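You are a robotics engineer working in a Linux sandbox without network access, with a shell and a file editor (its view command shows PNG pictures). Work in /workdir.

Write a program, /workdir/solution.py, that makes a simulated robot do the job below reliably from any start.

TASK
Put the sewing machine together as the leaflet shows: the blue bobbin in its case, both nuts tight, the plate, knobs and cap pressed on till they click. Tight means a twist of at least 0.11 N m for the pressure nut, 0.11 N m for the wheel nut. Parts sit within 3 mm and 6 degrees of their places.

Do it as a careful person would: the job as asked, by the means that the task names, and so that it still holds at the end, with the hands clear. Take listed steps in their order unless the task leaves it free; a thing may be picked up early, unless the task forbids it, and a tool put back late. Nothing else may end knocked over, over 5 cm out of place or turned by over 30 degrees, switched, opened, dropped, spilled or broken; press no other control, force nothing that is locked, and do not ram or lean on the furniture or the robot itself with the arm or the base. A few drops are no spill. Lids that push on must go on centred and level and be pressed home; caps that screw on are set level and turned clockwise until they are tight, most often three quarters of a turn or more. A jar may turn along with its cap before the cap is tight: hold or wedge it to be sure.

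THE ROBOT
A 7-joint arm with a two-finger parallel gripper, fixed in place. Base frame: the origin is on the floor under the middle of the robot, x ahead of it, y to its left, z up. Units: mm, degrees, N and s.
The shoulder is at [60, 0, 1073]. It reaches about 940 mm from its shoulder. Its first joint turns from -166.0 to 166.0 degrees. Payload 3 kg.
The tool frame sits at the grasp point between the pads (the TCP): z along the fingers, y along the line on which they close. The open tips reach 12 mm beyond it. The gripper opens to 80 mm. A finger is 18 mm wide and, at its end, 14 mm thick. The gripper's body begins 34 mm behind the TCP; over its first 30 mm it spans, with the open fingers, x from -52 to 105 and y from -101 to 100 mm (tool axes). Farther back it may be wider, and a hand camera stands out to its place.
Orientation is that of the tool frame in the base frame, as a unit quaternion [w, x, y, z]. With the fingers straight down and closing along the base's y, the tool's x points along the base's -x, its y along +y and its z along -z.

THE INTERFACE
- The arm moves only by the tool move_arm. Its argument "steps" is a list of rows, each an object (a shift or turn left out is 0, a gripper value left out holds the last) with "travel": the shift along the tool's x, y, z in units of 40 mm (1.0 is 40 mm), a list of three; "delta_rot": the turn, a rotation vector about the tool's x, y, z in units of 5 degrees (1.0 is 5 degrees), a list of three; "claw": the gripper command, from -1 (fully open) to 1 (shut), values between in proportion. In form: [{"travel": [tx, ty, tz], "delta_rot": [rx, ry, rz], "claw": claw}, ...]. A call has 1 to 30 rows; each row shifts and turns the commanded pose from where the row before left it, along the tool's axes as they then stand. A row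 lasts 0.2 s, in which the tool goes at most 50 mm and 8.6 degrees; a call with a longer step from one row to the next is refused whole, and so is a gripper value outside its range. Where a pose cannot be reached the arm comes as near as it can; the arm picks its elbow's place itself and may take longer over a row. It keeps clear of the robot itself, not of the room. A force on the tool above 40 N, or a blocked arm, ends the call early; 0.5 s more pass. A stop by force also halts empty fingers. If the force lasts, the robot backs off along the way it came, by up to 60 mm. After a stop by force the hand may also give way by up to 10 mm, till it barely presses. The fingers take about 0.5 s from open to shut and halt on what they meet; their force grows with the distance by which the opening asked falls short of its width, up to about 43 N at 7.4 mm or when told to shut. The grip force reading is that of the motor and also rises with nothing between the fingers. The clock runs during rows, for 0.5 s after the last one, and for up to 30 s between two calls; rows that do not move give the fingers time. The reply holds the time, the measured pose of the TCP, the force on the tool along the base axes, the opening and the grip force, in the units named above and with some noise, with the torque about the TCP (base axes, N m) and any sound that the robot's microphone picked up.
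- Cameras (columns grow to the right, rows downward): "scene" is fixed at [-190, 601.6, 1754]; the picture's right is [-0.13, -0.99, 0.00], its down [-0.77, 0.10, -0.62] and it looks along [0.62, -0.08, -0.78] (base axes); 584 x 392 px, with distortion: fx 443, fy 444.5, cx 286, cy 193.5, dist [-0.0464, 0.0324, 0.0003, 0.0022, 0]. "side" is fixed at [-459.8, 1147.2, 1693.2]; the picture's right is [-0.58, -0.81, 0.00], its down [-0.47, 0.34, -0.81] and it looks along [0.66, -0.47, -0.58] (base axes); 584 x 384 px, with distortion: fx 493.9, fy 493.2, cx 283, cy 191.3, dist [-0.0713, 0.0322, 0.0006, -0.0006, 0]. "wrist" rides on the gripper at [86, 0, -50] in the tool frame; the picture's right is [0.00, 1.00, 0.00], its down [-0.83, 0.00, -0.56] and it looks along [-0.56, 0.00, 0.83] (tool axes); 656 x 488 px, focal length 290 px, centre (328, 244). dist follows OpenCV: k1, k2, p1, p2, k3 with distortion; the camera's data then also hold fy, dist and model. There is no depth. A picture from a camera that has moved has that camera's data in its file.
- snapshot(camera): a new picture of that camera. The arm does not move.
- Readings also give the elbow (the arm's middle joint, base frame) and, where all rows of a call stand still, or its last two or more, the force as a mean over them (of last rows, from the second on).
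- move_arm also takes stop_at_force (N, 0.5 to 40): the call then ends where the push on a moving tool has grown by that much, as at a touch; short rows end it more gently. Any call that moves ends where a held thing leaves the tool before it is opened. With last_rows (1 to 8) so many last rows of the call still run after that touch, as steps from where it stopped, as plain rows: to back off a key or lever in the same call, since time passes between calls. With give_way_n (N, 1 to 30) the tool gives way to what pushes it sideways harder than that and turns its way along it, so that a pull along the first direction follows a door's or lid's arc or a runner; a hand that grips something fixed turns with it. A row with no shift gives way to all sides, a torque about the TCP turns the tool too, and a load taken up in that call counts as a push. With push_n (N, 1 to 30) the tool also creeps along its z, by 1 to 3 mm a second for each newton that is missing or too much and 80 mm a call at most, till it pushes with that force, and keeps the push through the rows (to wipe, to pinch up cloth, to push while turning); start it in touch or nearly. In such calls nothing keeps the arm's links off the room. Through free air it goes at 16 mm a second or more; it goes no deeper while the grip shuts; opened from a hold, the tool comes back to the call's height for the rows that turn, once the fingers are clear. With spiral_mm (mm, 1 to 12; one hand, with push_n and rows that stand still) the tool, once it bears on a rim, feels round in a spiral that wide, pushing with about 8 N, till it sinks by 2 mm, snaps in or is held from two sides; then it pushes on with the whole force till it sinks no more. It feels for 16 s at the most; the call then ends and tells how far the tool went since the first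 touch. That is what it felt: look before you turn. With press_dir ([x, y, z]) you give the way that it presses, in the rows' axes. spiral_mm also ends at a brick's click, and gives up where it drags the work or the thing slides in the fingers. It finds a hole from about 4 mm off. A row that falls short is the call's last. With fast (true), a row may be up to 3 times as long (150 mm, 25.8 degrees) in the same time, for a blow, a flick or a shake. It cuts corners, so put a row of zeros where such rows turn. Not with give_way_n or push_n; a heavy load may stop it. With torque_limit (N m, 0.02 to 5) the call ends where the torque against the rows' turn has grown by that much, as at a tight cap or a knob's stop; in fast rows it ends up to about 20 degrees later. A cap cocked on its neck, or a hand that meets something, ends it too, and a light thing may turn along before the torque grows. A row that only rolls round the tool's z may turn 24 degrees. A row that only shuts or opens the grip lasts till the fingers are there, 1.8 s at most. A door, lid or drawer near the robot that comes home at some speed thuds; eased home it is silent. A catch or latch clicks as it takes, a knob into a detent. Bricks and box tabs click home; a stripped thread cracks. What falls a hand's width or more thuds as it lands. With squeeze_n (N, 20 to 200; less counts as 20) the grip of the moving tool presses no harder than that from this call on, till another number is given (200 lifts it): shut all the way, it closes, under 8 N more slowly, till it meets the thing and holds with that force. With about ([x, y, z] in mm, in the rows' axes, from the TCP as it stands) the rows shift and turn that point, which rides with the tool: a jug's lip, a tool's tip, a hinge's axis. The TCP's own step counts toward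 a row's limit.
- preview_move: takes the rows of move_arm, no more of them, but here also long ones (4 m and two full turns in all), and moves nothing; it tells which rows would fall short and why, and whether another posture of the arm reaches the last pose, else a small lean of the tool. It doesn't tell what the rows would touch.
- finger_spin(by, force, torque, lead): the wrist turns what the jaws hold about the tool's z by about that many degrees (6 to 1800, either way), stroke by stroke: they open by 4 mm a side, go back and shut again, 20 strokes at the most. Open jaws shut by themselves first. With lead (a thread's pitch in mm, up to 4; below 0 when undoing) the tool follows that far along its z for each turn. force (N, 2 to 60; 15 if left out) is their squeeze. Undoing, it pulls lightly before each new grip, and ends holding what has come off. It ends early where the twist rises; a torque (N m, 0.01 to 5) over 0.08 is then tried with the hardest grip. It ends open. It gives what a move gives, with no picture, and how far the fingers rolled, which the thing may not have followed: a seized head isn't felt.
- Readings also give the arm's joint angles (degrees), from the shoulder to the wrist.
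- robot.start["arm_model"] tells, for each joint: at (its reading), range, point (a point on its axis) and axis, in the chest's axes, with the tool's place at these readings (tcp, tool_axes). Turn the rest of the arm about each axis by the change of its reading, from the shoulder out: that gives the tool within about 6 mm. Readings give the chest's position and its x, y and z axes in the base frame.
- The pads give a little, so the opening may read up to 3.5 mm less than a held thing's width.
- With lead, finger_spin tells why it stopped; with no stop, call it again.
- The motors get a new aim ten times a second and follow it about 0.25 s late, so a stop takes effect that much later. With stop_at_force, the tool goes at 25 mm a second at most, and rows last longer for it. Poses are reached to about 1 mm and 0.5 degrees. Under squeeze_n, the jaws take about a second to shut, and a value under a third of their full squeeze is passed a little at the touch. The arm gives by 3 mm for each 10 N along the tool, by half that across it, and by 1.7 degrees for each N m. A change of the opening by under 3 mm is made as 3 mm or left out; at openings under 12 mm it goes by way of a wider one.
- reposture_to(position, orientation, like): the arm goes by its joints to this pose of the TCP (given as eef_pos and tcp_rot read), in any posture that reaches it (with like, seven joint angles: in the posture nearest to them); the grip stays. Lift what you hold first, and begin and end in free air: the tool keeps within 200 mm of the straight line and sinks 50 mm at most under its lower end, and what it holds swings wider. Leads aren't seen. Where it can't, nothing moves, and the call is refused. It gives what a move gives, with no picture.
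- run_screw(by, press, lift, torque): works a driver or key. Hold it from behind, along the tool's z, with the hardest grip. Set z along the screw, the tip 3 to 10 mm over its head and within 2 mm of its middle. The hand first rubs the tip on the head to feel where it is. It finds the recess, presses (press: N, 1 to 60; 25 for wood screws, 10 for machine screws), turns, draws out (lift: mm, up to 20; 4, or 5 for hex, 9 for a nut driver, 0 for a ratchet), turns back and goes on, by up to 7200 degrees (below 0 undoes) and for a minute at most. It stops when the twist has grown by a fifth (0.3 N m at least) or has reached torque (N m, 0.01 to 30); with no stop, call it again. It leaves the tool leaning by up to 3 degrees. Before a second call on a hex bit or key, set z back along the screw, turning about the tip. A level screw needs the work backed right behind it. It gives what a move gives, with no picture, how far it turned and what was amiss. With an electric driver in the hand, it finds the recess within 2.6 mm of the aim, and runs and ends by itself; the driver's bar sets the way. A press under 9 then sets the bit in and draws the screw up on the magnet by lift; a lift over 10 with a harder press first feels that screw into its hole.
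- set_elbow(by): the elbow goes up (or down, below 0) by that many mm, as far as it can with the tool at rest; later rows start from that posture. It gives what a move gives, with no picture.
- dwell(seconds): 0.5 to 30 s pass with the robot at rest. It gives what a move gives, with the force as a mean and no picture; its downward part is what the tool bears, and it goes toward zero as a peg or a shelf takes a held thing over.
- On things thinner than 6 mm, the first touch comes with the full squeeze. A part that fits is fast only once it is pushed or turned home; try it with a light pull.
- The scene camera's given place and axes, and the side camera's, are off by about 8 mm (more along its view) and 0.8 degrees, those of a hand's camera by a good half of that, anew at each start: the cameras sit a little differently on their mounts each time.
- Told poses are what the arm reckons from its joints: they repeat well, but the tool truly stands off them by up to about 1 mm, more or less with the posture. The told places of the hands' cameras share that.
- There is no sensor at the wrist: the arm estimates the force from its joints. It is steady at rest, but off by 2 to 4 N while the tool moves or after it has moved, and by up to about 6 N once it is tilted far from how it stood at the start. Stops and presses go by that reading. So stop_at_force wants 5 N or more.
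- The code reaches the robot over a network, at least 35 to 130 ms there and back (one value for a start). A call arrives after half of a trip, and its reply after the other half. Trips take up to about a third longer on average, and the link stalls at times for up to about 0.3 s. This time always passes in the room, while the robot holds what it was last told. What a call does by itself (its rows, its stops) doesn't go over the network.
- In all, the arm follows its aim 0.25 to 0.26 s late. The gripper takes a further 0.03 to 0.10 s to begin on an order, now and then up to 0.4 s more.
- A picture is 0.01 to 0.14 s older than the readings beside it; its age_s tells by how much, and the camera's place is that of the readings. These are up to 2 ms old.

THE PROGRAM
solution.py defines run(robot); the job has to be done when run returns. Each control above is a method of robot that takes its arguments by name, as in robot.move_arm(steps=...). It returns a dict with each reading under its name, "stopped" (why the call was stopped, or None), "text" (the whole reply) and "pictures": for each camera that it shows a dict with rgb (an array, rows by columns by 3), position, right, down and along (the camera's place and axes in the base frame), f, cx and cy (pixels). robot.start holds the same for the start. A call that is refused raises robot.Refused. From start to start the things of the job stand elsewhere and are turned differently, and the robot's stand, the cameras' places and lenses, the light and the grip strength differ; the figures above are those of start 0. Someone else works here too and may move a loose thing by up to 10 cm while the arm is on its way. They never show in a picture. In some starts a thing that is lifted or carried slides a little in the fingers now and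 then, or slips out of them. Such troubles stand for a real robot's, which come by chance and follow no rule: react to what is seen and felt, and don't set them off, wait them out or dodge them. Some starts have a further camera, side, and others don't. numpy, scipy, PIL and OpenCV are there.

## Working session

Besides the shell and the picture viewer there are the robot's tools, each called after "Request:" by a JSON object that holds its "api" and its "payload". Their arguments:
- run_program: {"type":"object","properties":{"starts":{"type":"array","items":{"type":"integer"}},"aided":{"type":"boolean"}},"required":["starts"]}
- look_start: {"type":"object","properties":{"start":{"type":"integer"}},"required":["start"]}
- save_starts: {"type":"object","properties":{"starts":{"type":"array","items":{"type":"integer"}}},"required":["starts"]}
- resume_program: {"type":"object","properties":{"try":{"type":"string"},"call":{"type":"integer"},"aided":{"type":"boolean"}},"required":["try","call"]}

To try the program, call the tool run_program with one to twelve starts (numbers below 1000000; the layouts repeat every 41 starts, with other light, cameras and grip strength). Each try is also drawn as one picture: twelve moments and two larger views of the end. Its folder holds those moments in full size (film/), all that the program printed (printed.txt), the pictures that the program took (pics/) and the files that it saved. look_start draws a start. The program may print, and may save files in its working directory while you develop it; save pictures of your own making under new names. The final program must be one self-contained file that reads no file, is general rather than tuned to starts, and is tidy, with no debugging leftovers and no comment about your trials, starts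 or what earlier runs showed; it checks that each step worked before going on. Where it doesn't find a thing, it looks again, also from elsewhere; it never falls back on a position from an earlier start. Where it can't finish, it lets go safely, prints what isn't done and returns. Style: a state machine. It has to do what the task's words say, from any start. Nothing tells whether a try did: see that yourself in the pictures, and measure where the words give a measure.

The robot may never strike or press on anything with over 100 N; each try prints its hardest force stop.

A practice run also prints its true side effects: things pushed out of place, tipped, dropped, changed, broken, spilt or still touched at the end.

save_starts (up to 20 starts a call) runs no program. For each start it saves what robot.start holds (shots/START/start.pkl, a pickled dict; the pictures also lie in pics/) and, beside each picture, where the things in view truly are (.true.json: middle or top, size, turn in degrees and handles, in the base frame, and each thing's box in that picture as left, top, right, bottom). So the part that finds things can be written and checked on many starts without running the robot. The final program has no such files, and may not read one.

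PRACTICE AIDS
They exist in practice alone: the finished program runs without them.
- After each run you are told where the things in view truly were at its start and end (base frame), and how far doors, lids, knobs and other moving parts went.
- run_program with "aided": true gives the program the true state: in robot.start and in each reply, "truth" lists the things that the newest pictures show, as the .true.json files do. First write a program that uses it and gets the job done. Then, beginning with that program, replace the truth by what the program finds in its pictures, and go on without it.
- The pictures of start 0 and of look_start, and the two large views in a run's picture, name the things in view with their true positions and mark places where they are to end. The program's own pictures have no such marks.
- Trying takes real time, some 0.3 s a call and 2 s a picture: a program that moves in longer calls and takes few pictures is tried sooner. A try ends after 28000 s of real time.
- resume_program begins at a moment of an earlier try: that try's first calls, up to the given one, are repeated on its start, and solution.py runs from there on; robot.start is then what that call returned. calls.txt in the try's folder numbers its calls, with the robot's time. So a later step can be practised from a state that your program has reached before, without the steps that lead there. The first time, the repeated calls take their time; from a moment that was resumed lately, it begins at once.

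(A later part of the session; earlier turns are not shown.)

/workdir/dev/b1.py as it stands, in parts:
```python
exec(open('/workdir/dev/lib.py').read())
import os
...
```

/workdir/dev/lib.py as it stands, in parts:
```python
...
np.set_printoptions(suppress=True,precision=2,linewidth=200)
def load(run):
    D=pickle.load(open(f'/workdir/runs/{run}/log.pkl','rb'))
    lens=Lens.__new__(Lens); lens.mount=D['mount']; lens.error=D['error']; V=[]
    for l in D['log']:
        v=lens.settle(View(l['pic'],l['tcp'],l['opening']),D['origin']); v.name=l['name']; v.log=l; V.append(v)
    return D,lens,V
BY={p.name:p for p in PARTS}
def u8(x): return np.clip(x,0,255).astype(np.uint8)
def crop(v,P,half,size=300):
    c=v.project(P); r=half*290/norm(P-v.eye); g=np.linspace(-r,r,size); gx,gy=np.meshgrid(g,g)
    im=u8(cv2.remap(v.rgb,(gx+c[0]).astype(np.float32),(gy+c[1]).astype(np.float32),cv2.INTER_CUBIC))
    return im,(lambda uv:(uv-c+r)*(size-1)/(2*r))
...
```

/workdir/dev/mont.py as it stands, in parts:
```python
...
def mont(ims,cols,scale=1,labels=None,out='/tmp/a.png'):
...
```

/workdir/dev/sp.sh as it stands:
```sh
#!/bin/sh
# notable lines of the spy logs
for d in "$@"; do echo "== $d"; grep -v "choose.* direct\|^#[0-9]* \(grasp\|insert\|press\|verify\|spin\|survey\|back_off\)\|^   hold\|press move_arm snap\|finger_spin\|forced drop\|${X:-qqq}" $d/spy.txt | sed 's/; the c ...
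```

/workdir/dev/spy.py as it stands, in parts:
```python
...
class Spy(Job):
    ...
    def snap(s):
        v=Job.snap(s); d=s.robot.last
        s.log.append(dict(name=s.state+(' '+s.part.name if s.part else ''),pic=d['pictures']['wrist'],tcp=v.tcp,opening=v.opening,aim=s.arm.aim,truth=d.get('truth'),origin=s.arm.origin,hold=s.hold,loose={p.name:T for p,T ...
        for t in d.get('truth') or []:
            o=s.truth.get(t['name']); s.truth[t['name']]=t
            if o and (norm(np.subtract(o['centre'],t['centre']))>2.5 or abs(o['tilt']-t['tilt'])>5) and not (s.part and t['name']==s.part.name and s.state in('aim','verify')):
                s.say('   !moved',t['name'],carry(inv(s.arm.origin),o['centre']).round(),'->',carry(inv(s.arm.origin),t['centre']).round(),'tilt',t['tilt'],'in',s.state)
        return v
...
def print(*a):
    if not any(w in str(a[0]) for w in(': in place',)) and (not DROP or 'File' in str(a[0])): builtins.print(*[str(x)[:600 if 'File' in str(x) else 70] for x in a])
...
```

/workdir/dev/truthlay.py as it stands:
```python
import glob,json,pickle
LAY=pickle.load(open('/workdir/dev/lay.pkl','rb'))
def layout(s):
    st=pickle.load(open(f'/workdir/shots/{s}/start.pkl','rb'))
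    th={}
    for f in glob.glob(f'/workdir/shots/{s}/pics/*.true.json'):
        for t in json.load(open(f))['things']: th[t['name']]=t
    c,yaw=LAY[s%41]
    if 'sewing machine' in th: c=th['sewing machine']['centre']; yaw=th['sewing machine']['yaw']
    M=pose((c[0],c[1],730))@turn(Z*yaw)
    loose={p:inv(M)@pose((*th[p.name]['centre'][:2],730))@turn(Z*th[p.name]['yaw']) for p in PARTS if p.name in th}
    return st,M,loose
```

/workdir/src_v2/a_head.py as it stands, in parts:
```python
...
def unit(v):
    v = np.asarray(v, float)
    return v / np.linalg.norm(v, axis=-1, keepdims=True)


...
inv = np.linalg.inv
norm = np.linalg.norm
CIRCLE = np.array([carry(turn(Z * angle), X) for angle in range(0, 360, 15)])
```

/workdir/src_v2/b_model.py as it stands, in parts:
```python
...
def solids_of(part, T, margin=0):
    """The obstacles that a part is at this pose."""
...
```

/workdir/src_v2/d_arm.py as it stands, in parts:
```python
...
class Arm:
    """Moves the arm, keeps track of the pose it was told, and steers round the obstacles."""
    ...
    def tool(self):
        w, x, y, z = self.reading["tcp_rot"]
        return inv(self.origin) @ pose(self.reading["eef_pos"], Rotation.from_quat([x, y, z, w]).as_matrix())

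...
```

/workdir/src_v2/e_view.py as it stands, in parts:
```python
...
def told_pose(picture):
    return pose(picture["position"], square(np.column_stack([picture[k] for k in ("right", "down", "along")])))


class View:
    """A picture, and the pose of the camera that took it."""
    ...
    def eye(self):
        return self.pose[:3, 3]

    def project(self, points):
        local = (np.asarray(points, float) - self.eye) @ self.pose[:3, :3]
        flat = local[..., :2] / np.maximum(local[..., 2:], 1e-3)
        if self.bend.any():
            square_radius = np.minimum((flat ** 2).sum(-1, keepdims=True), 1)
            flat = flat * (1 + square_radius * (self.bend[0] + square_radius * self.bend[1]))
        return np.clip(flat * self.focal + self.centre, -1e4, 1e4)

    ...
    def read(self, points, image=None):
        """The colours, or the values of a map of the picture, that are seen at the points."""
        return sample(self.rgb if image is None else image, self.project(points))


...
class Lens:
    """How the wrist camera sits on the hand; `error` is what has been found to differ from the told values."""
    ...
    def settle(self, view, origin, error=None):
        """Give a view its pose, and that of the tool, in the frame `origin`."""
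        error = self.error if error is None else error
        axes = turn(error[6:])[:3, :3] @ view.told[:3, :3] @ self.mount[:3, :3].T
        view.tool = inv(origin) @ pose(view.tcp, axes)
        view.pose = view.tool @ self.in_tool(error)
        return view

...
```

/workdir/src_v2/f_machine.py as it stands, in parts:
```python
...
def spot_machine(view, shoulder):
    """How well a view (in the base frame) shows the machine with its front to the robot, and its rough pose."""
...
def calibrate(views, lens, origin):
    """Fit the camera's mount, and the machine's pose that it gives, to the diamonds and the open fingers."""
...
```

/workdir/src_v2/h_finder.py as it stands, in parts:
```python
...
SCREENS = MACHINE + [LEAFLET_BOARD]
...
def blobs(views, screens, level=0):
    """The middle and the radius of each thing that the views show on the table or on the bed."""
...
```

Request:
{"api": "run_program", "payload": {"starts": [12,29], "aided": true}}

```text
start 12: the program ran to its end; ended at 8607 s after 5184 calls; force stops 2, the hardest at 40 N; side effects: sewing tension on the floor; picture: runs/026_start12/film.png
truly, at the start (base frame, mm): bobbin case middle [205.0, 461.0, 738.0], turned -66.0 degrees; wound bobbin middle [281.0, 728.0, 736.0], turned 52.0 degrees; presser spring middle [27.0, 628.0, 740.0], turned -97.0 degrees; hand wheel middle [617.0, 240.0, 748.0], turned -89.0 degrees; thread reel middle [473.0, 146.0, 752.0], turned 48.0 degrees; empty bobbin middle [145.0, 647.0, 736.0], turned -1.0 degrees; cover plate middle [186.0, 715.0, 738.0], turned -167.0 degrees; pressure nut middle [74.0, 529.0, 737.0], turned 35.0 degrees; tension knob middle [190.0, 391.0, 740.0], turned 103.0 degrees; stitch knob middle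 [590.0, 62.0, 741.0], turned -167.0 degrees; wheel nut middle [525.0, 179.0, 738.0], turned 52.0 degrees; reel cap middle [360.0, 326.0, 737.0], turned 115.0 degrees
truly, at the end (base frame, mm): bobbin case middle [134.0, 442.0, 748.0], turned 27.0 degrees; wound bobbin middle [287.0, 580.0, 771.0], turned 42.0 degrees; hand wheel middle [599.0, 296.0, 748.0], turned -122.0 degrees; thread reel middle [420.0, 464.0, 980.0], turned 16.0 degrees; empty bobbin middle [486.0, 397.0, 976.0], turned -46.0 degrees; cover plate middle [286.0, 581.0, 790.0], turned 135.0 degrees; pressure nut middle [352.0, 540.0, 989.0], turned -31.0 degrees; tension knob middle [-131.0, 209.0, 10.0], turned -170.0 degrees; stitch knob middle [442.0, 272.0, 749.0], turned 115.0 degrees; wheel nut middle [549.0, 335.0, 930.0], turned 45.0 degrees; reel cap middle [142.0, 126.0, 53.0], turned -127.0 degrees; sewing machine middle [403.0, 481.0, 872.0], turned -45.0 degrees
skipped ['bobbin case', 'wound bobbin', 'stitch knob', 'tension knob', 'hand wheel', 'reel cap']

start 29: the program did not end by itself; ended at 8369 s after 5050 calls; force stops 1, the hardest at 40 N; side effects: sewing tension on the floor; picture: runs/026_start29/film.png
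truly, at the start (base frame, mm): bobbin case middle [111.0, 360.0, 738.0], turned -5.0 degrees; wound bobbin middle [43.0, 579.0, 736.0], turned 116.0 degrees; presser spring middle [17.0, 494.0, 740.0], turned 130.0 degrees; hand wheel middle [698.0, 269.0, 748.0], turned 89.0 degrees; thread reel middle [304.0, 189.0, 752.0], turned 18.0 degrees; empty bobbin middle [185.0, 579.0, 736.0], turned -3.0 degrees; cover plate middle [147.0, 722.0, 738.0], turned -73.0 degrees; pressure nut middle [124.0, 432.0, 737.0], turned -156.0 degrees; tension knob middle [230.0, 372.0, 740.0], turned -144.0 degrees; stitch knob middle [441.0, 73.0, 741.0], turned -133.0 degrees; wheel nut middle [464.0, 153.0, 738.0], turned 49.0 degrees; reel cap middle [626.0, 91.0, 737.0], turned -171.0 degrees; sewing machine middle [403.0, 410.0, 872.0], turned -45.0 degrees
truly, at the end (base frame, mm): bobbin case middle [114.0, 517.0, 738.0], turned 70.0 degrees; wound bobbin middle [287.0, 510.0, 771.0], turned 56.0 degrees; presser spring middle [282.0, 457.0, 792.0], turned 167.0 degrees; hand wheel middle [621.0, 223.0, 748.0], turned 79.0 degrees; thread reel middle [420.0, 393.0, 980.0], turned 62.0 degrees; empty bobbin middle [249.0, 404.0, 740.0], turned 19.0 degrees; cover plate middle [286.0, 510.0, 790.0], turned 135.0 degrees; pressure nut middle [186.0, 441.0, 741.0], turned -116.0 degrees; tension knob middle [302.0, 149.0, 14.0], turned 156.0 degrees; stitch knob middle [451.0, 296.0, 855.0], turned 135.0 degrees; wheel nut middle [490.0, 169.0, 738.0], turned 42.0 degrees; reel cap middle [513.0, 201.0, 737.0], turned -141.0 degrees; sewing machine middle [403.0, 410.0, 872.0], turned -45.0 degrees
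```

```bash
cd /workdir; ls runs/026_*; wc -l runs/026_*/spy.txt; X="suspect" N=130 dev/sp.sh runs/026_start12
```

```text
runs/026_start12:
calls.txt
film
film.png
log.pkl
pics
printed.txt
solution.py
spy.txt

runs/026_start29:
calls.txt
film
film.png
log.pkl
pics
printed.txt
solution.py
spy.txt
  1256 runs/026_start12/spy.txt
  1239 runs/026_start29/spy.txt
  2495 total
== runs/026_start12
 FORCED DROP bobbin case at [-145 -131 104] tilt 1
 !moved bobbin case [-127 -154 8] -> [-136 -133 18] tilt 90 in search
 EXAMINED bobbin case 3 v r13 0.44 [-137 -134 18] 90 true [-136 -133 18] 90
#61 search bobbin case took 26 missing []
#61 choose tension knob lean 0 ASIDE 0 cost 0.2
#76 set_down tension knob 
 !moved tension knob [ -88 -214 10] -> [ -61 -175 10] tilt 0 in search
 EXAMINED tension knob 3 v r16 0.58 [ -60 -176 10] 0 true [ -61 -175 10] 0
#92 search tension knob took 24 missing []
#92 choose tension knob lean 0 ASIDE 0 cost 0.4
#107 set_down tension knob 
 EXAMINED tension knob 3 v r16 0.57 [ -60 -176 10] 0 true [ -60 -176 10] 0
#123 search tension knob took 25 missing []
#123 choose tension knob lean 0 ASIDE 0 cost 0.4
#138 set_down tension knob 
 EXAMINED tension knob 3 v r16 0.57 [ -60 -176 10] 0 true [ -60 -176 10] 0
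#154 search tension knob took 24 missing []
#154 choose tension knob lean 0 ASIDE 0 cost 0.4
#169 set_down tension knob 
 EXAMINED tension knob 3 v r16 0.57 [ -60 -176 10] 0 true [ -60 -176 10] 0
#185 search tension knob took 24 missing []
#185 choose tension knob lean 0 ASIDE 0 cost 0.4
#200 set_down tension knob 
 EXAMINED tension knob 3 v r16 0.57 [ -60 -176 10] 0 true [ -60 -176 10] 0
#216 search tension knob took 24 missing []
 TROUBLE choose the hand cannot get at it 336.3
 EXAMINED bobbin case 3 v r14 0.45 [-137 -134 18] 90 true [-136 -133 18] 90
#234 search bobbin case took 30 missing []
 TROUBLE choose the hand cannot get at it 366.7
 EXAMINED bobbin case 3 v r14 0.43 [-137 -134 18] 90 true [-136 -133 18] 90
#252 search bobbin case took 29 missing []
 TROUBLE choose the hand cannot get at it 396.1
 EXAMINED bobbin case 3 v r14 0.45 [-137 -134 18] 90 true [-136 -133 18] 90
#270 search bobbin case took 30 missing []
 TROUBLE choose the hand cannot get at it 425.8
 EXAMINED bobbin case 3 v r14 0.44 [-137 -134 18] 90 true [-136 -133 18] 90
#288 search bobbin case took 30 missing []
 SKIP bobbin case [-136.16 -133.38 17.9 ] 90
 FORCED DROP wound bobbin at [-198 28 96] tilt 3
 !moved wound bobbin [-262 89 6] -> [-241 29 6] tilt 180 in search
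 EXAMINED wound bobbin 3 v r4 0.24 [-136 -121 11] 90 true [-241 29 6] 180
 EXAMINED wound bobbin 3 v r11 0.54 [-242 28 6] 0 true [-241 29 6] 180
#336 search wound bobbin took 44 missing []
 TROUBLE verify it is not seen in its place 560.1
 EXAMINED wound bobbin 3 v r12 0.23 [-129 -124 11] 90 true [-153 -12 41] 180
 EXAMINED wound bobbin 3 v r3 0.41 [121 -69 66] 90 true [-153 -12 41] 180
#406 search wound bobbin took 68 missing []
#406 choose reel cap lean 15 ASIDE 0 cost 0.7
#422 set_down reel cap 
 !moved reel cap [ 78 -140 7] -> [ 79 -177 7] tilt 0 in search
 EXAMINED reel cap 3 v r14 0.54 [ 80 -177 8] 0 true [ 79 -177 7] 0
#437 search reel cap took 24 missing []
#437 choose reel cap lean 0 ASIDE 0 cost 0.5
 #450 set_down move_arm stopped in row 13: the force on the tool passed its limit at 40 N (the readings are from after the stop); the {'stopped in row
#453 set_down reel cap 
 EXAMINED wheel nut 3 v r15 0.51 [ 298 -127 8] 0 true [ 299 -127 8] 0
 EXAMINED reel cap 3 v r6 0.14 [-214 -62 13] 90 true [ 81 -177 7] 0
 EXAMINED reel cap 3 v r14 0.54 [ 81 -177 8] 0 true [ 81 -177 7] 0
#498 search reel cap took 80 missing []
#498 choose reel cap lean 0 ASIDE 0 cost 0.5
#514 set_down reel cap 
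 EXAMINED wheel nut 3 v r15 0.52 [ 299 -127 8] 0 true [ 299 -127 8] 0
 EXAMINED cover plate 3 v r6 0.08 [-238 -55 8] 0 true [-320 12 8] 0
 EXAMINED reel cap 3 v r13 0.55 [ 80 -177 8] 0 true [ 80 -177 7] 0
#560 search reel cap took 82 missing []
#560 choose reel cap lean 0 ASIDE 0 cost 0.5
#576 set_down reel cap 
 EXAMINED wheel nut 3 v r15 0.54 [ 299 -127 8] 0 true [ 299 -127 8] 0
 EXAMINED reel cap 3 v r6 0.11 [-219 -61 13] 90 true [ 80 -177 7] 0
 EXAMINED reel cap 3 v r14 0.55 [ 80 -177 8] 0 true [ 80 -177 7] 0
#621 search reel cap took 79 missing []
#621 choose reel cap lean 0 ASIDE 0 cost 0.5
 #634 set_down move_arm stopped in row 13: the force on the tool passed its limit at 40 N (the readings are from after the stop); the {'stopped in row
#637 set_down reel cap 
 EXAMINED wheel nut 3 v r15 0.53 [ 298 -127 8] 0 true [ 299 -127 8] 0
 EXAMINED reel cap 3 v r6 0.14 [-217 -61 13] 90 true [ 80 -177 7] 0
 EXAMINED reel cap 3 v r14 0.54 [ 80 -177 8] 0 true [ 80 -177 7] 0
#682 search reel cap took 77 missing []
 TROUBLE choose the hand cannot get at it 1085.9
 EXAMINED wound bobbin 3 v r4 0.22 [-205 -69 11] 90 true [-153 -12 41] 180
 EXAMINED wound bobbin 3 v r18 0.22 [-129 -123 11] 90 true [-153 -12 41] 180
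 EXAMINED wound bobbin 3 v r8 0.11 [-286 -187 10] 90 true [-153 -12 41] 180
 EXAMINED pressure nut 3 v r3 0.49 [-267 -199 7] 0 true [-268 -198 7] 0
 EXAMINED wound bobbin 3 v r17 0.25 [-129 -124 11] 90 true [-153 -12 41] 180
 EXAMINED wound bobbin 3 v r5 0.15 [-217 -73 11] 90 true [-153 -12 41] 180
 EXAMINED wound bobbin 3 v r3 0.17 [ 298 -272 10] 90 true [-153 -12 41] 180
 EXAMINED wound bobbin 3 v r8 0.11 [ 398 -266 10] 90 true [-153 -12 41] 180
 EXAMINED wound bobbin 3 v r16 0.23 [-136 -122 11] 90 true [-153 -12 41] 180
 EXAMINED wound bobbin 3 v r3 0.13 [-188 110 10] 90 true [-153 -12 41] 180
 EXAMINED wound bobbin 3 v r3 0.03 [ 335 -153 10] 90 true [-153 -12 41] 180
 EXAMINED wound bobbin 3 v r7 0.09 [ 56 -262 10] 90 true [-153 -12 41] 180
 EXAMINED cover plate 3 v r7 0.07 [ 145 -241 8] 0 true [-320 12 8] 0
 EXAMINED wheel nut 3 v r7 0.07 [ 88 -252 8] 0 true [ 299 -127 8] 0
 EXAMINED cover plate 3 v r7 0.07 [ 112 -239 8] 0 true [-320 12 8] 0
 EXAMINED wound bobbin 3 v r6 0.03 [ 171 -222 10] 90 true [-153 -12 41] 180
 EXAMINED cover plate 3 v r7 0.06 [ -12 -240 8] 0 true [-320 12 8] 0
 EXAMINED wound bobbin 3 v r8 0.08 [ 17 -262 10] 90 true [-153 -12 41] 180
 EXAMINED cover plate 3 v r7 0.06 [ -15 -240 8] 0 true [-320 12 8] 0
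 EXAMINED cover plate 3 v r7 0.06 [ -49 -242 8] 0 true [-320 12 8] 0
 EXAMINED wound bobbin 3 v r3 0.24 [174 56 66] 90 true [-153 -12 41] 180
 EXAMINED wound bobbin 3 v r5 0.34 [186 -65 66] 90 true [-153 -12 41] 180
#980 search wound bobbin took 478 missing []
#980 choose wound bobbin lean 40 ASIDE -10 cost 3.4
 TROUBLE grasp it is not in the fingers 1575.9
 EXAMINED presser spring 3 v r3 0.46 [196 93 10] 0 true [-371 -162 10] 0
 EXAMINED wound bobbin 3 v r18 0.24 [-129 -124 11] 90 true [-153 -12 41] 180
 EXAMINED wound bobbin 2 v r3 0.10 [ 540 -272 10] 90 true [-153 -12 41] 180
 EXAMINED wound bobbin 2 v r3 0.13 [ 586 -264 11] 90 true [-153 -12 41] 180
 EXAMINED presser spring 3 v r6 0.64 [-371 -161 10] 0 true [-371 -162 10] 0
 EXAMINED pressure nut 3 v r3 0.49 [-267 -198 7] 0 true [-268 -198 7] 0
 EXAMINED wound bobbin 3 v r5 0.16 [-217 -74 11] 90 true [-153 -12 41] 180
 EXAMINED wound bobbin 3 v r18 0.22 [-133 -139 10] 90 true [-153 -12 41] 180
 EXAMINED wound bobbin 3 v r4 0.22 [-138 -145 11] 90 true [-153 -12 41] 180
 EXAMINED presser spring 3 v r3 0.24 [-296 -66 10] 0 true [-371 -162 10] 0
 EXAMINED thread reel 3 v r6 0.86 [ 285 -187 22] 0 true [ 285 -187 22] 0
 EXAMINED wound bobbin 3 v r5 0.15 [ 323 -275 10] 90 true [-153 -12 41] 180
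 EXAMINED wound bobbin 3 v r19 0.20 [-136 -121 10] 90 true [-153 -12 41] 180
 EXAMINED wound bobbin 3 v r13 0.22 [-134 -140 10] 90 true [-153 -12 41] 180
 EXAMINED wound bobbin 3 v r8 0.11 [ 402 -267 10] 90 true [-153 -12 41] 180
 EXAMINED wound bobbin 3 v r8 0.12 [ 372 -267 10] 90 true [-153 -12 41] 180
 EXAMINED wound bobbin 3 v r8 0.12 [ 383 -267 10] 90 true [-153 -12 41] 180
 EXAMINED wound bobbin 3 v r3 0.22 [-129 -123 10] 90 true [-153 -12 41] 180
 EXAMINED wound bobbin 3 v r3 0.42 [ 53 -81 66] 90 true [-153 -12 41] 180
#1228 search wound bobbin took 374 missing []
#1228 choose wound bobbin lean 110 ASIDE -90 cost 4.1
 TROUBLE approach it is no longer where it was 1960.2
 EXAMINED wound bobbin 3 v r3 0.24 [-205 -81 10] 90 true [-153 -12 41] 180
 EXAMINED wound bobbin 3 v r18 0.24 [-130 -122 11] 90 true [-153 -12 41] 180
 EXAMINED wound bobbin 3 v r9 0.12 [-350 -266 10] 90 true [-153 -12 41] 180
 EXAMINED wound bobbin 3 v r3 0.08 [ 252 -264 10] 90 true [-153 -12 41] 180
```

```bash
cd /workdir; for r in runs/026_start12 runs/026_start29; do echo == $r; python3 - $r <<'E'
import sys,re
L=open(sys.argv[1]+'/spy.txt').read().split('\n')
cur=None;n=0
for l in L:
    l=re.sub(r' +',' ',l.replace('. ',' ').replace('.]',']'))
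    if 'FORCED' in l: cur=l.split('DROP ')[1].split(' at')[0]; print(l); n=0; ex=0
    elif cur and 'SKIP' in l: print('    ',l[:80])
    elif cur and n<7 and (('!moved '+cur in l) or 'TROUBLE' in l and 'forced' not in l or ('choose '+cur in l) or ('verify '+cur in l) or 'search_seat' in l): print('    ',l[:110]); n+=1
E
done
```

```text
== runs/026_start12
 FORCED DROP bobbin case at [-145 -131 104] tilt 1
      !moved bobbin case [-127 -154 8] -> [-136 -133 18] tilt 90 in search
      TROUBLE choose the hand cannot get at it 336.3
      TROUBLE choose the hand cannot get at it 366.7
      TROUBLE choose the hand cannot get at it 396.1
      TROUBLE choose the hand cannot get at it 425.8
      SKIP bobbin case [-136.16 -133.38 17.9 ] 90
 FORCED DROP wound bobbin at [-198 28 96] tilt 3
      !moved wound bobbin [-262 89 6] -> [-241 29 6] tilt 180 in search
     #336 choose wound bobbin lean 10 direct cost 0.5
     #362 verify wound bobbin [ 0.5 0.1 -3.19] 0.74 2v true [ 0.9 0.24 -3.85] 180
      TROUBLE verify it is not seen in its place 560.1
      TROUBLE choose the hand cannot get at it 1085.9
     #980 choose wound bobbin lean 40 ASIDE -10 cost 3.4
      TROUBLE grasp it is not in the fingers 1575.9
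      SKIP wound bobbin [-153.1 -11.76 40.9 ] 180
 FORCED DROP cover plate at [-221 -3 99] tilt 2
      !moved cover plate [-320 12 8] -> [-235 -49 8] tilt 0 in search
     #1813 choose cover plate lean 15 ASIDE 0 cost 0.3
      !moved cover plate [-235 -49 8] -> [-180 -179 8] tilt 0 in search
     #1845 choose cover plate lean 10 direct cost 0.6
     #1875 verify cover plate [ 0.06 0.24 -0.06] 0.74 2v true [-0.51 0.24 -0.1 ] 0
 FORCED DROP presser spring at [-354 -140 95] tilt 1
      !moved presser spring [-371 -162 10] -> [-357 -142 10] tilt 0 in search
     #1908 choose presser spring lean 0 direct cost 0.4
     #1934 verify presser spring [-0.3 0 -0.8] 0.48 2v true [-0.55 0.61 -0.1 ] 0
 FORCED DROP pressure nut at [-131 -40 301] tilt 0
      !moved pressure nut [-268 -198 7] -> [-130 -41 62] tilt 0 in search
      TROUBLE choose the hand cannot get at it 3188.1
     #2125 choose pressure nut lean 45 ASIDE 0 cost 3.6
      !moved pressure nut [-130 -41 62] -> [-240 -162 7] tilt 0 in search
     #2158 choose pressure nut lean 0 direct cost 0.5
     #2198 verify pressure nut [ 0.16 -0.44 -0.32] 0.60 2v true [ 0.15 -0.1 -0.1 ] 0
 FORCED DROP stitch knob at [ 174 -120 121] tilt 93
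      !moved stitch knob [ 427 -164 11] -> [ 174 -120 19] tilt 90 in search
      TROUBLE choose the hand cannot get at it 3825.3
      TROUBLE lift a move was stopped: stopped in row 7: the held thing left the tool; the commanded pose is now th
      TROUBLE choose the hand cannot get at it 4049.2
      TROUBLE choose the hand cannot get at it 4098.4
      TROUBLE choose the hand cannot get at it 4166.0
      SKIP stitch knob [ 174.27 -120.03 18.9 ] 90
 FORCED DROP tension knob at [ -59 -142 111] tilt 49
      !moved tension knob [ -60 -176 10] -> [ -1 -174 14] tilt 90 in search
      TROUBLE choose the hand cannot get at it 4280.2
      TROUBLE choose the hand cannot get at it 4305.3
      SKIP tension knob [ -1.11 -173.72 13.9 ] 90
 FORCED DROP hand wheel at [277 -1 200] tilt 90
      !moved hand wheel [340 -3 18] -> [277 -6 18] tilt 180 in search
      TROUBLE choose the hand cannot get at it 4395.7
      TROUBLE choose the hand cannot get at it 4461.4
      TROUBLE choose the hand cannot get at it 4524.6
      SKIP hand wheel [276.83 -6.21 17.9 ] 180
 FORCED DROP wheel nut at [ 310 -146 131] tilt 45
      !moved wheel nut [ 360 -129 8] -> [ 232 -167 8] tilt 180 in search
     #2791 choose wheel nut lean 158 ASIDE 106 cost 2.7
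      !moved wheel nut [ 232 -167 8] -> [ 350 -131 16] tilt 90 in search
     #2973 choose wheel nut lean 60 ASIDE 10 cost 2.8
      !moved wheel nut [ 350 -131 16] -> [ 340 -130 8] tilt 0 in search
     #3021 choose wheel nut lean 0 direct cost 1.3
     #3060 verify wheel nut [-0.27 0.13 -0.11] 0.52 2v true [-0.1 -0.17 -0.59] 90
 FORCED DROP empty bobbin at [-130 -94 249] tilt 3
      !moved empty bobbin [-301 -65 6] -> [ -88 -111 6] tilt 0 in search
     #3091 choose empty bobbin lean 30 ASIDE 0 cost 4.6
      !moved empty bobbin [ -88 -111 6] -> [-120 -178 6] tilt 0 in search
     #3125 choose empty bobbin lean 0 direct cost 1.3
     #3155 verify empty bobbin [ 0.1 -0.3 0.1] 0.64 2v true [ 0.02 -0.51 0.15] 0
 FORCED DROP thread reel at [ 68 -16 352] tilt 0
      !moved thread reel [ 265 -189 22] -> [ -32 -182 16] tilt 90 in search
     #3190 choose thread reel lean 90 ASIDE 90 cost 0.2
      !moved thread reel [ -32 -182 16] -> [-224 -166 16] tilt 90 in search
     #3223 choose thread reel lean 90 ASIDE -90 cost 0.1
      !moved thread reel [-224 -166 16] -> [-219 -175 16] tilt 90 in search
     #3255 choose thread reel lean 90 ASIDE -90 cost 0.1
      !moved thread reel [-219 -175 16] -> [-217 -179 16] tilt 90 in search
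 FORCED DROP reel cap at [ 37 -94 310] tilt 0
      !moved reel cap [ 80 -177 7] -> [ 65 -435 -677] tilt 0 in search
     #4062 search_seat reel cap [-1.25 -2.18 -5.1 ] 0.36 3v true [ 41.29 -435.37 -956.3 ] 0
     #4062 choose reel cap lean 0 direct cost 0.1
      TROUBLE approach it is no longer where it was 6845.8
     #4741 search_seat reel cap [-1.12 -2.25 -5.1 ] 0.37 3v true [ 41.29 -435.37 -956.3 ] 0
     #4741 choose reel cap lean 0 direct cost 0.1
      TROUBLE grasp it is not between the fingers 7936.0
      SKIP reel cap [ 65.29 -435.37 -677.1 ] 0
== runs/026_start29
 FORCED DROP bobbin case at [-166 -201 81] tilt 3
      !moved bobbin case [-172 -242 8] -> [-168 -206 8] tilt 0 in search
     #58 choose bobbin case lean 150 ASIDE 100 cost 2.6
      !moved bobbin case [-168 -206 8] -> [-288 -128 18] tilt 90 in search
     #94 choose bobbin case lean 48 ASIDE -16 cost 1.3
      !moved bobbin case [-288 -128 18] -> [-283 -129 8] tilt 0 in search
     #128 choose bobbin case lean 150 ASIDE 100 cost 2.3
      !moved bobbin case [-283 -129 8] -> [-285 -131 18] tilt 90 in search
      SKIP bobbin case [-280.65 -129.4 7.77] 0
 FORCED DROP wound bobbin at [-155 -12 111] tilt 0
      !moved wound bobbin [-375 -136 6] -> [-154 -12 41] tilt 0 in search
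     #582 choose wound bobbin lean 60 ASIDE 10 cost 3.4
      TROUBLE approach it is no longer where it was 979.1
      TROUBLE choose the hand cannot get at it 1525.3
     #1102 choose wound bobbin lean 60 ASIDE 10 cost 3.3
      TROUBLE approach it is no longer where it was 1836.0
     #1268 choose wound bobbin lean 60 ASIDE 10 cost 3.6
 FORCED DROP cover plate at [-155 -12 113] tilt 0
      !moved cover plate [-403 39 8] -> [-154 -13 61] tilt 0 in search
     #1847 choose cover plate lean 10 direct cost 5.9
     #1869 verify cover plate [-0.14 -0.24 0.14] 0.67 2v true [-0.24 -0.55 -0.23] 0
 FORCED DROP presser spring at [-129 -39 324] tilt 1
      !moved presser spring [-333 -214 10] -> [-129 -39 65] tilt 0 in search
      TROUBLE choose the hand cannot get at it 3541.1
      TROUBLE choose the hand cannot get at it 3751.2
      TROUBLE choose the hand cannot get at it 3910.4
      TROUBLE choose the hand cannot get at it 4311.8
      SKIP presser spring [-129.45 -38.68 64.77] 0
 FORCED DROP pressure nut at [-203 -143 139] tilt 1
      !moved pressure nut [-213 -182 7] -> [-177 -131 12] tilt 90 in search
      TROUBLE choose the hand cannot get at it 4574.2
      TROUBLE choose the hand cannot get at it 4600.2
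      TROUBLE choose the hand cannot get at it 4627.4
      TROUBLE choose the hand cannot get at it 4654.6
      SKIP pressure nut [-176.7 -131.38 11.77] 90
 FORCED DROP stitch knob at [ 154 -144 97] tilt 46
      !moved stitch knob [ 265 -211 11] -> [ 38 -125 11] tilt 180 in search
     #2952 choose stitch knob lean 150 ASIDE 100 cost 3.8
      !moved stitch knob [ 38 -125 11] -> [ 232 -176 19] tilt 90 in search
     #2992 choose stitch knob lean 68 ASIDE 16 cost 1.9
      !moved stitch knob [ 232 -176 19] -> [ 236 -173 11] tilt 0 in search
     #3027 choose stitch knob lean 40 direct cost 1.9
     #3054 verify stitch knob [-0.06 -0.4 2 ] 0.65 2v true [-0.23 0.19 0.03] 90
 FORCED DROP tension knob at [ -74 -100 163] tilt 89
      !moved tension knob [-100 -176 10] -> [ 113 -256 -716] tilt 90 in search
      TROUBLE choose the hand cannot get at it 5270.9
     #3493 choose tension knob lean 60 ASIDE 10 cost 1.5
      TROUBLE approach it is no longer where it was 5680.6
      TROUBLE choose the hand cannot get at it 6010.2
      SKIP tension knob [ 112.68 -256.14 -716.23] 90
 FORCED DROP hand wheel at [277 0 199] tilt 90
      !moved hand wheel [ 419 -169 18] -> [285 10 18] tilt 180 in search
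      TROUBLE choose the hand cannot get at it 6385.3
      TROUBLE choose the hand cannot get at it 6427.5
      TROUBLE choose the hand cannot get at it 6491.1
      SKIP hand wheel [284.85 9.97 17.77] 180
      TROUBLE grasp the fingers met something on their way to it 6595.2
      !moved hand wheel [285 10 18] -> [283 11 24] tilt 148 in search
      TROUBLE grasp it is not between the fingers 6638.1
 FORCED DROP wheel nut at [290 -82 55] tilt 30
      !moved wheel nut [280 -77 8] -> [ 231 -109 8] tilt 180 in search
     #4463 choose wheel nut lean 60 ASIDE 10 cost 0.9
      TROUBLE approach it is no longer where it was 7466.4
     #4501 choose wheel nut lean 60 ASIDE 10 cost 0.9
      SKIP wheel nut [ 231.27 -108.9 7.77] 180
 FORCED DROP empty bobbin at [-148 -31 307] tilt 5
      !moved empty bobbin [-274 -35 6] -> [-105 -114 10] tilt 90 in search
      TROUBLE choose the hand cannot get at it 7588.9
      TROUBLE choose the hand cannot get at it 7660.8
      TROUBLE choose the hand cannot get at it 7713.0
      TROUBLE choose the hand cannot get at it 7753.0
      SKIP empty bobbin [-105.31 -113.6 9.77] 90
 FORCED DROP thread reel at [ 88 -224 94] tilt 0
     #4732 choose thread reel lean 30 direct cost 1.7
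     #4759 verify thread reel [-0.4 -0.16 0.4 ] 0.67 2v true [-0.77 -0.29 0.07] 0
 FORCED DROP reel cap at [225 -70 286] tilt 0
      !moved reel cap [ 360 -117 7] -> [225 -70 7] tilt 0 in search
     #4797 choose reel cap lean 40 direct cost 3.4
      TROUBLE grasp the fingers met something on their way to it 7979.7
     #4828 choose reel cap lean 40 direct cost 3.3
      TROUBLE grasp the fingers met something on their way to it 8028.1
     #4859 choose reel cap lean 40 direct cost 3.3
      TROUBLE grasp the fingers met something on their way to it 8077.6
      SKIP reel cap [224.85 -70.02 6.77] 0
```

```bash
cd /workdir; cat runs/023_*/printed.txt | cut -c1-120; grep -H "SLIP" runs/0*/spy.txt | cut -c6-140; for r in runs/01[6-9]_* runs/02[0-6]_*; do [ -f $r/spy.txt ] && echo "$(basename $r):$(grep -c ' grasp .* w' $r/spy.txt)/$(grep -c SLID $r/spy.txt)/$(grep -c SLIP $r/spy.txt)"; done | tr '\n' ' '; grep -l "left the tool" runs/*/calls.txt runs/*/printed.txt
```

```text
presser spring cycle 2 slip h 56 t 2.4 stopped in row 4: th -> [ 1. -1. 10.] 0
pressure nut cycle 4 slip h 197 t 5.1 stopped in row 10: t -> [-2. -2.  7.] 0
empty bobbin cycle 4 slip h 52 t 2.3 stopped in row 4: th -> [5. 3. 6.] 0
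reel cap cycle 3 slip h 87 t 7.8 stopped in row 8: th -> [-3. -2.  7.] 0
stitch knob cycle 8 slip h 127 t 7.0 stopped in row 6: th -> [-19. -17.  11.] 0
cover plate no free way for the arm
hand wheel cycle 2 slip h 55 t 2.3 stopped in row 4: th -> [ 2.  9. 18.] 0
[14, 3, 5, 14, 14, 5, 14, 4, 9, 14, 3]
presser spring cycle 2 slip h 170 t 6.4 stopped in row 4: th -> [ 4. 22. 10.] 180
pressure nut cycle 3 slip h 147 t 7.1 stopped in row 5: th -> [-7.  0.  7.] 0
empty bobbin it is no longer where it was
thread reel cycle 3 slip h 153 t 6.7 stopped in row 5: th -> [-209. -266. -714.] 90
reel cap cycle 7 slip h 62 t 7.7 stopped in row 9: th -> [ 0. -1.  7.] 0
stitch knob cycle 1 slip h 219 t 5.1 stopped in row 12: t -> [-74. -25.  19.] 90
bobbin case it is no longer where it was
cover plate cycle 1 slip h 232 t 5.6 stopped in row 12: t -> [ 0. -2.  8.] 0
hand wheel cycle 5 slip h 139 t 4.2 stopped in row 6: th -> [ 3. -2. 18.] 0
[3, 3, 4, 14, 14, 4, 8, 2, 2, 6]
020_start24/spy.txt:   SLIP cover plate carried 24.3..27.4 s at [-283.  -87.  129.]
022_start7/spy.txt:   SLIP cover plate carried 1.4..2.9 s at [-320. -190.   74.]
022_start9/spy.txt:   SLIP hand wheel carried 1.3..2.6 s at [-299. -171.   81.]
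025_start24/spy.txt:   SLIP thread reel carried 2.0..3.6 s at [ 230. -207.  240.]
026_start12/spy.txt:   SLIP thread reel carried 0.0..1.6 s at [ 281. -175.   89.]
017_start12:8/0/0 017_start24:9/0/0 018_start12:0/0/0 018_start24:0/0/0 018_start29:0/0/0 018_start3:3/0/0 020_start12:13/0/0 020_start24:14/0/1 020_start29:14/0/0 020_start3:3/0/0 022_start0:18/0/0 022_start10:6/2/0 022_start23:16/2/0 022_start27:13/0/0 022_start40:12/3/0 022_start5:13/3/0 022_start7:13/1/1 022_start9:14/3/1 025_start24:15/2/1 025_start3:13/0/0 026_start12:47/1/1 026_start29:61/0/0 runs/011_start24/printed.txt
runs/013_start29/printed.txt
runs/017_start12/printed.txt
runs/017_start24/printed.txt
runs/020_start24/printed.txt
```

```bash
cd /workdir; du -sh runs/026_* runs; ls -la runs/026_*/log.pkl; free -g | head -2; df -h /workdir | tail -1
```

```text
1.5G	runs/026_start12
682M	runs/026_start29
2.2G	runs
-rw-r--r-- 1 agent agent 1083576518 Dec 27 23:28 runs/026_start12/log.pkl
-rw-r--r-- 1 agent agent  176247948 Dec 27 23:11 runs/026_start29/log.pkl
               total        used        free      shared  buff/cache   available
Mem:               3           0           3           0           0           3
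/dev/vda        252G  5.9G   76G   8% /
```

```bash
cd /workdir; cat > dev/compact.py <<'E'
import pickle,sys,cv2,numpy as np,os
for r in sys.argv[1:]:
    f=f'/workdir/runs/{r}/log.pkl'
    try: D=pickle.load(open(f,'rb'))
    except Exception as e: print(r,'bad',e); continue
    for l in D['log']:
        if not isinstance(l['pic']['rgb'],bytes): l['pic']=dict(l['pic'],rgb=cv2.imencode('.jpg',l['pic']['rgb'],[1,97,cv2.IMWRITE_JPEG_SAMPLING_FACTOR,cv2.IMWRITE_JPEG_SAMPLING_FACTOR_444])[1].tobytes())
    pickle.dump(D,open(f,'wb')); print(r,len(D['log']),os.path.getsize(f)>>20)
E
python3 dev/compact.py 026_start12 026_start29; ls runs/026_start29/pics | wc -l; ls runs/026_start29/pics | sed -n 100,106p; cat runs/026_start29/pics/$(ls runs/026_start29/pics | grep json | sed -n 100p) | head -c 900; sed -n 200,203p runs/026_start29/calls.txt
```

```text
026_start12 1122 139
026_start29 bad Ran out of input
2162
1111_wrist.png
1115_wrist.json
1115_wrist.png
1120_wrist.json
1120_wrist.png
1123_wrist.json
1123_wrist.png
{"position": [318.8, 547.8, 900.1], "right": [0.2631, -0.9648, 0.0035], "down": [-0.7656, -0.2066, 0.6091], "along": [-0.5869, -0.163, -0.793], "f": 290.1, "cx": 328.0, "cy": 244.0, "age_s": 0.088}200 347.4 s move_arm
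201 347.5 s snapshot
202 348.8 s move_arm
203 350.4 s move_arm
```

```bash
cd /workdir; python3 - <<'E'
s=open('dev/spy.py').read()
s=s.replace("pic=d['pictures']['wrist'],","pic={k:x for k,x in d['pictures']['wrist'].items() if k!='rgb'},")
open('dev/spy.py','w').write(s)
s=open('dev/lib.py').read()
a=s.index('def load(run)'); b=s.index('BY=')
s=s[:a]+'''class Lazy:
    def __init__(s,run,D,lens): s.run=run; s.D=D; s.lens=lens; s.log=D['log']
    def __len__(s): return len(s.log)
    def __getitem__(s,k):
        if isinstance(k,slice): return [s[i] for i in range(len(s))[k]]
        l=s.log[k]; pic=dict(l['pic'])
        if not isinstance(pic.get('rgb'),np.ndarray): pic['rgb']=cv2.imread(f"/workdir/runs/{s.run}/pics/{l['call']:03d}_wrist.png")[...,::-1]
        v=s.lens.settle(View(pic,l['tcp'],l['opening']),s.D['origin']); v.name=l['name']; v.log=l; v.k=k; return v
def load(run):
    D=pickle.load(open(f'/workdir/runs/{run}/log.pkl','rb'))
    lens=Lens.__new__(Lens); lens.mount=D['mount']; lens.error=D['error']
    return D,lens,Lazy(run,D,lens)
'''+s[b:]
open('dev/lib.py','w').write(s)
E
cat > /tmp/fix.py <<'E'
exec(open('/workdir/dev/lib.py').read())
import os,re
f='/workdir/runs/026_start12/log.pkl'; D=pickle.load(open(f,'rb'))
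print([l['call'] for l in D['log'][:5]],sorted(os.listdir('/workdir/runs/026_start12/pics'),key=lambda n:int(n.split('_')[0]))[:16:2])
for l in D['log']: l['pic'].pop('rgb',None)
pickle.dump(D,open(f,'wb'))
r='/workdir/runs/026_start29/'
st=pickle.load(open('/workdir/shots/29/start.pkl','rb'))
class R: start=st
A=Arm(R); lens=Lens(st['pictures']['wrist'],A.tool); log=[]
for n in sorted((n for n in os.listdir(r+'pics') if n.endswith('wrist.json')),key=lambda n:int(n.split('_')[0])):
    if n.startswith('000'): continue
    pic=json.load(open(r+'pics/'+n)); tool=told_pose(pic)@inv(lens.mount)
    log.append(dict(name='?',pic=pic,tcp=tool[:3,3],opening=40,call=int(n.split('_')[0]),truth=None))
D=dict(log=log,origin=np.eye(4),mount=lens.mount,error=lens.error); V=Lazy('026_start29',D,lens); S=V[:7]
for v in S: v.opening=80
o=spot_machine(S[0],A.kinematics.shoulder)[1]; o=calibrate(S[:1],lens,o); D['origin']=calibrate(S,lens,o); D['error']=lens.error
for l in log[:7]: l['name']='survey'; l['opening']=80
pickle.dump(D,open(r+'log.pkl','wb')); print(D['origin'][:3,3],len(log)); print(open(r+'spy.txt').read()[:100])
E
python3 /tmp/fix.py
```

```text
[4, 8, 13, 16, 20] ['000_scene.png', '000_scene.json', '000_side.json', '005_wrist.json', '009_wrist.png', '015_wrist.json', '019_wrist.png', '024_wrist.json']
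[403.57 409.85 730.25] 1078
#27 survey  [403.8  409.65 730.23] found 12
#27 choose bobbin case lean 10 direct cost 2.4
#37 grasp
```

```bash
cd /workdir; python3 - <<'E'
s=open('dev/lib.py').read()
s=s.replace("s.log=D['log']\n","s.log=D['log']; s.files=sorted((f for f in _g.glob(f'/workdir/runs/{run}/pics/*_wrist.png') if '/000_' not in f),key=lambda f:int(f.split('/')[-1].split('_')[0]))\n")
s=s.replace('''cv2.imread(f"/workdir/runs/{s.run}/pics/{l['call']:03d}_wrist.png")''','cv2.imread(s.files[k])')
open('dev/lib.py','w').write(s)
E
cat > /tmp/c2.py <<'E'
exec(open('/workdir/dev/lib.py').read())
cases={'026_start12':[('bobbin case',(-136,-133,18),90),('stitch knob',(174,-120,19),90),('tension knob',(-1,-174,14),90),('hand wheel',(277,-6,18),180),('wheel nut',(232,-167,8),180),('wheel nut',(350,-131,16),90),('pressure nut',(-130,-41,62),0)],
'026_start29':[('bobbin case',(-168,-206,8),0),('bobbin case',(-288,-128,18),90),('presser spring',(-129,-39,65),0),('pressure nut',(-177,-131,12),90),('stitch knob',(38,-125,11),180),('wheel nut',(231,-109,8),180),('empty bobbin',(-105,-114,10),90)]}
ims=[];lab=[]
for r,cs in cases.items():
    D,lens,V=load(r); print(len(V),len(V.files)); P=[inv(D['origin'])@told_pose(l['pic']) for l in D['log']]
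    for n,c,t in cs:
        c=np.array(c,float); ks=[k for k,T in enumerate(P) if 170<norm(T[:3,3]-c)<290 and np.degrees(np.arccos(unit(c-T[:3,3])@T[:3,2]))<3.5]
        ks=[k for k in ks if k+1 in ks][:1]; print(r,n,ks)
        for k in (ks[0],ks[0]+1,ks[0]+2) if ks else (): ims.append(crop(V[k],c,max(BY[n].radius*1.5,24),200)[0]); lab.append(f'{n} {t} #{k}')
mont(ims,6,1,lab)
E
python3 /tmp/c2.py
```

```text
1122 1122
026_start12 bobbin case [10]
026_start12 stitch knob [891]
026_start12 tension knob [565]
026_start12 hand wheel []
026_start12 wheel nut [600]
026_start12 wheel nut [498]
026_start12 pressure nut [468]
1078 1078
026_start29 bobbin case [10]
026_start29 bobbin case [16]
026_start29 presser spring [417]
026_start29 pressure nut [594]
026_start29 stitch knob [628]
026_start29 wheel nut [871]
026_start29 empty bobbin [990]
```

View /tmp/a.png

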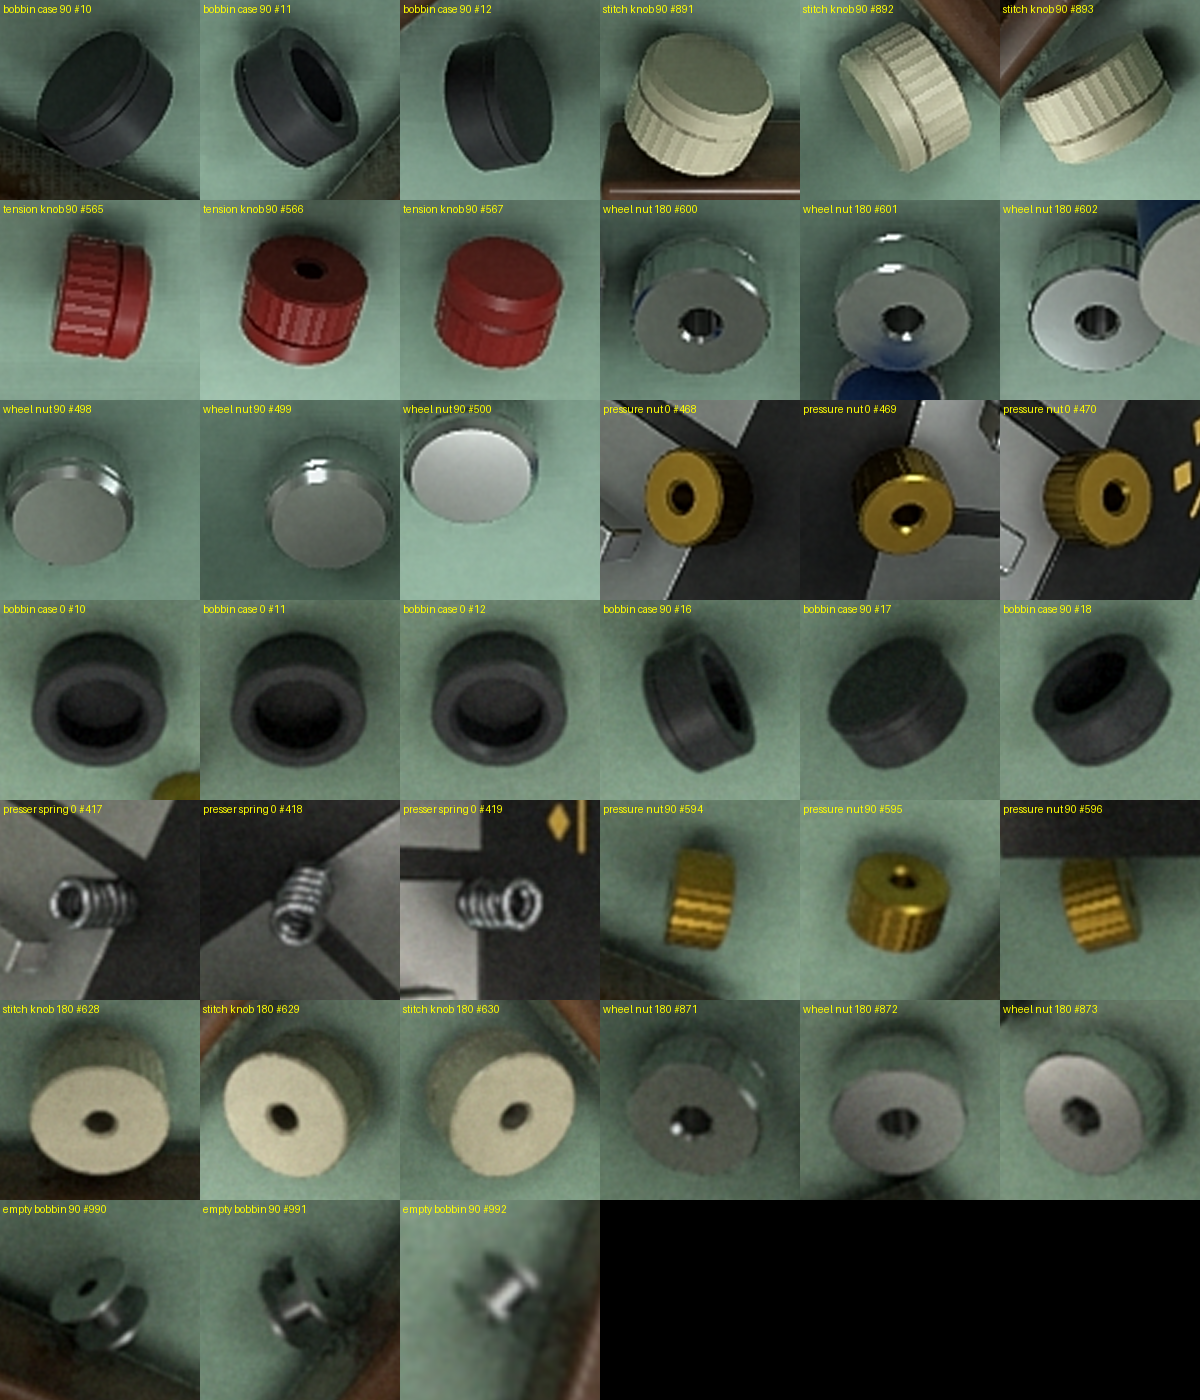

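```bash
cd /workdir; cat > /tmp/c3.py <<'E'
exec(open('/workdir/dev/lib.py').read())
D,lens,V=load('026_start12'); ims=[]; lab=[]; S=V[:7]; seen=[]
for k,l in enumerate(D['log']):
    if 60<k<330 and l['name'].startswith('search'):
        T=inv(D['origin'])@told_pose(l['pic'])
        if T[2,3]>330 and all(norm(T[:3,3]-e)>60 for e in seen):
            seen.append(T[:3,3]); v=V[k]; v.earlier=next((e for e in S if norm(e.eye-v.eye)<15),None)
            scr=SCREENS+[s for n,P in l['loose'].items() for s in solids_of(BY[n],P,5)]
            im=u8(v.rgb).copy()
            for lev,col in((0,(255,0,0)),(55,(255,255,0))):
                for p,r in blobs([v],scr,lev):
                    cv2.polylines(im,[v.project(p+Z*6+CIRCLE*r).astype(np.int32)],True,col,1)
            ims.append(im); lab.append(k)
print(lab); mont(ims[:12],3,0.75,lab)
E
python3 /tmp/c3.py
```

```text
[61, 77, 78, 79, 85, 91, 95, 141, 151, 158, 166, 207, 211, 228, 253, 288, 289]
```

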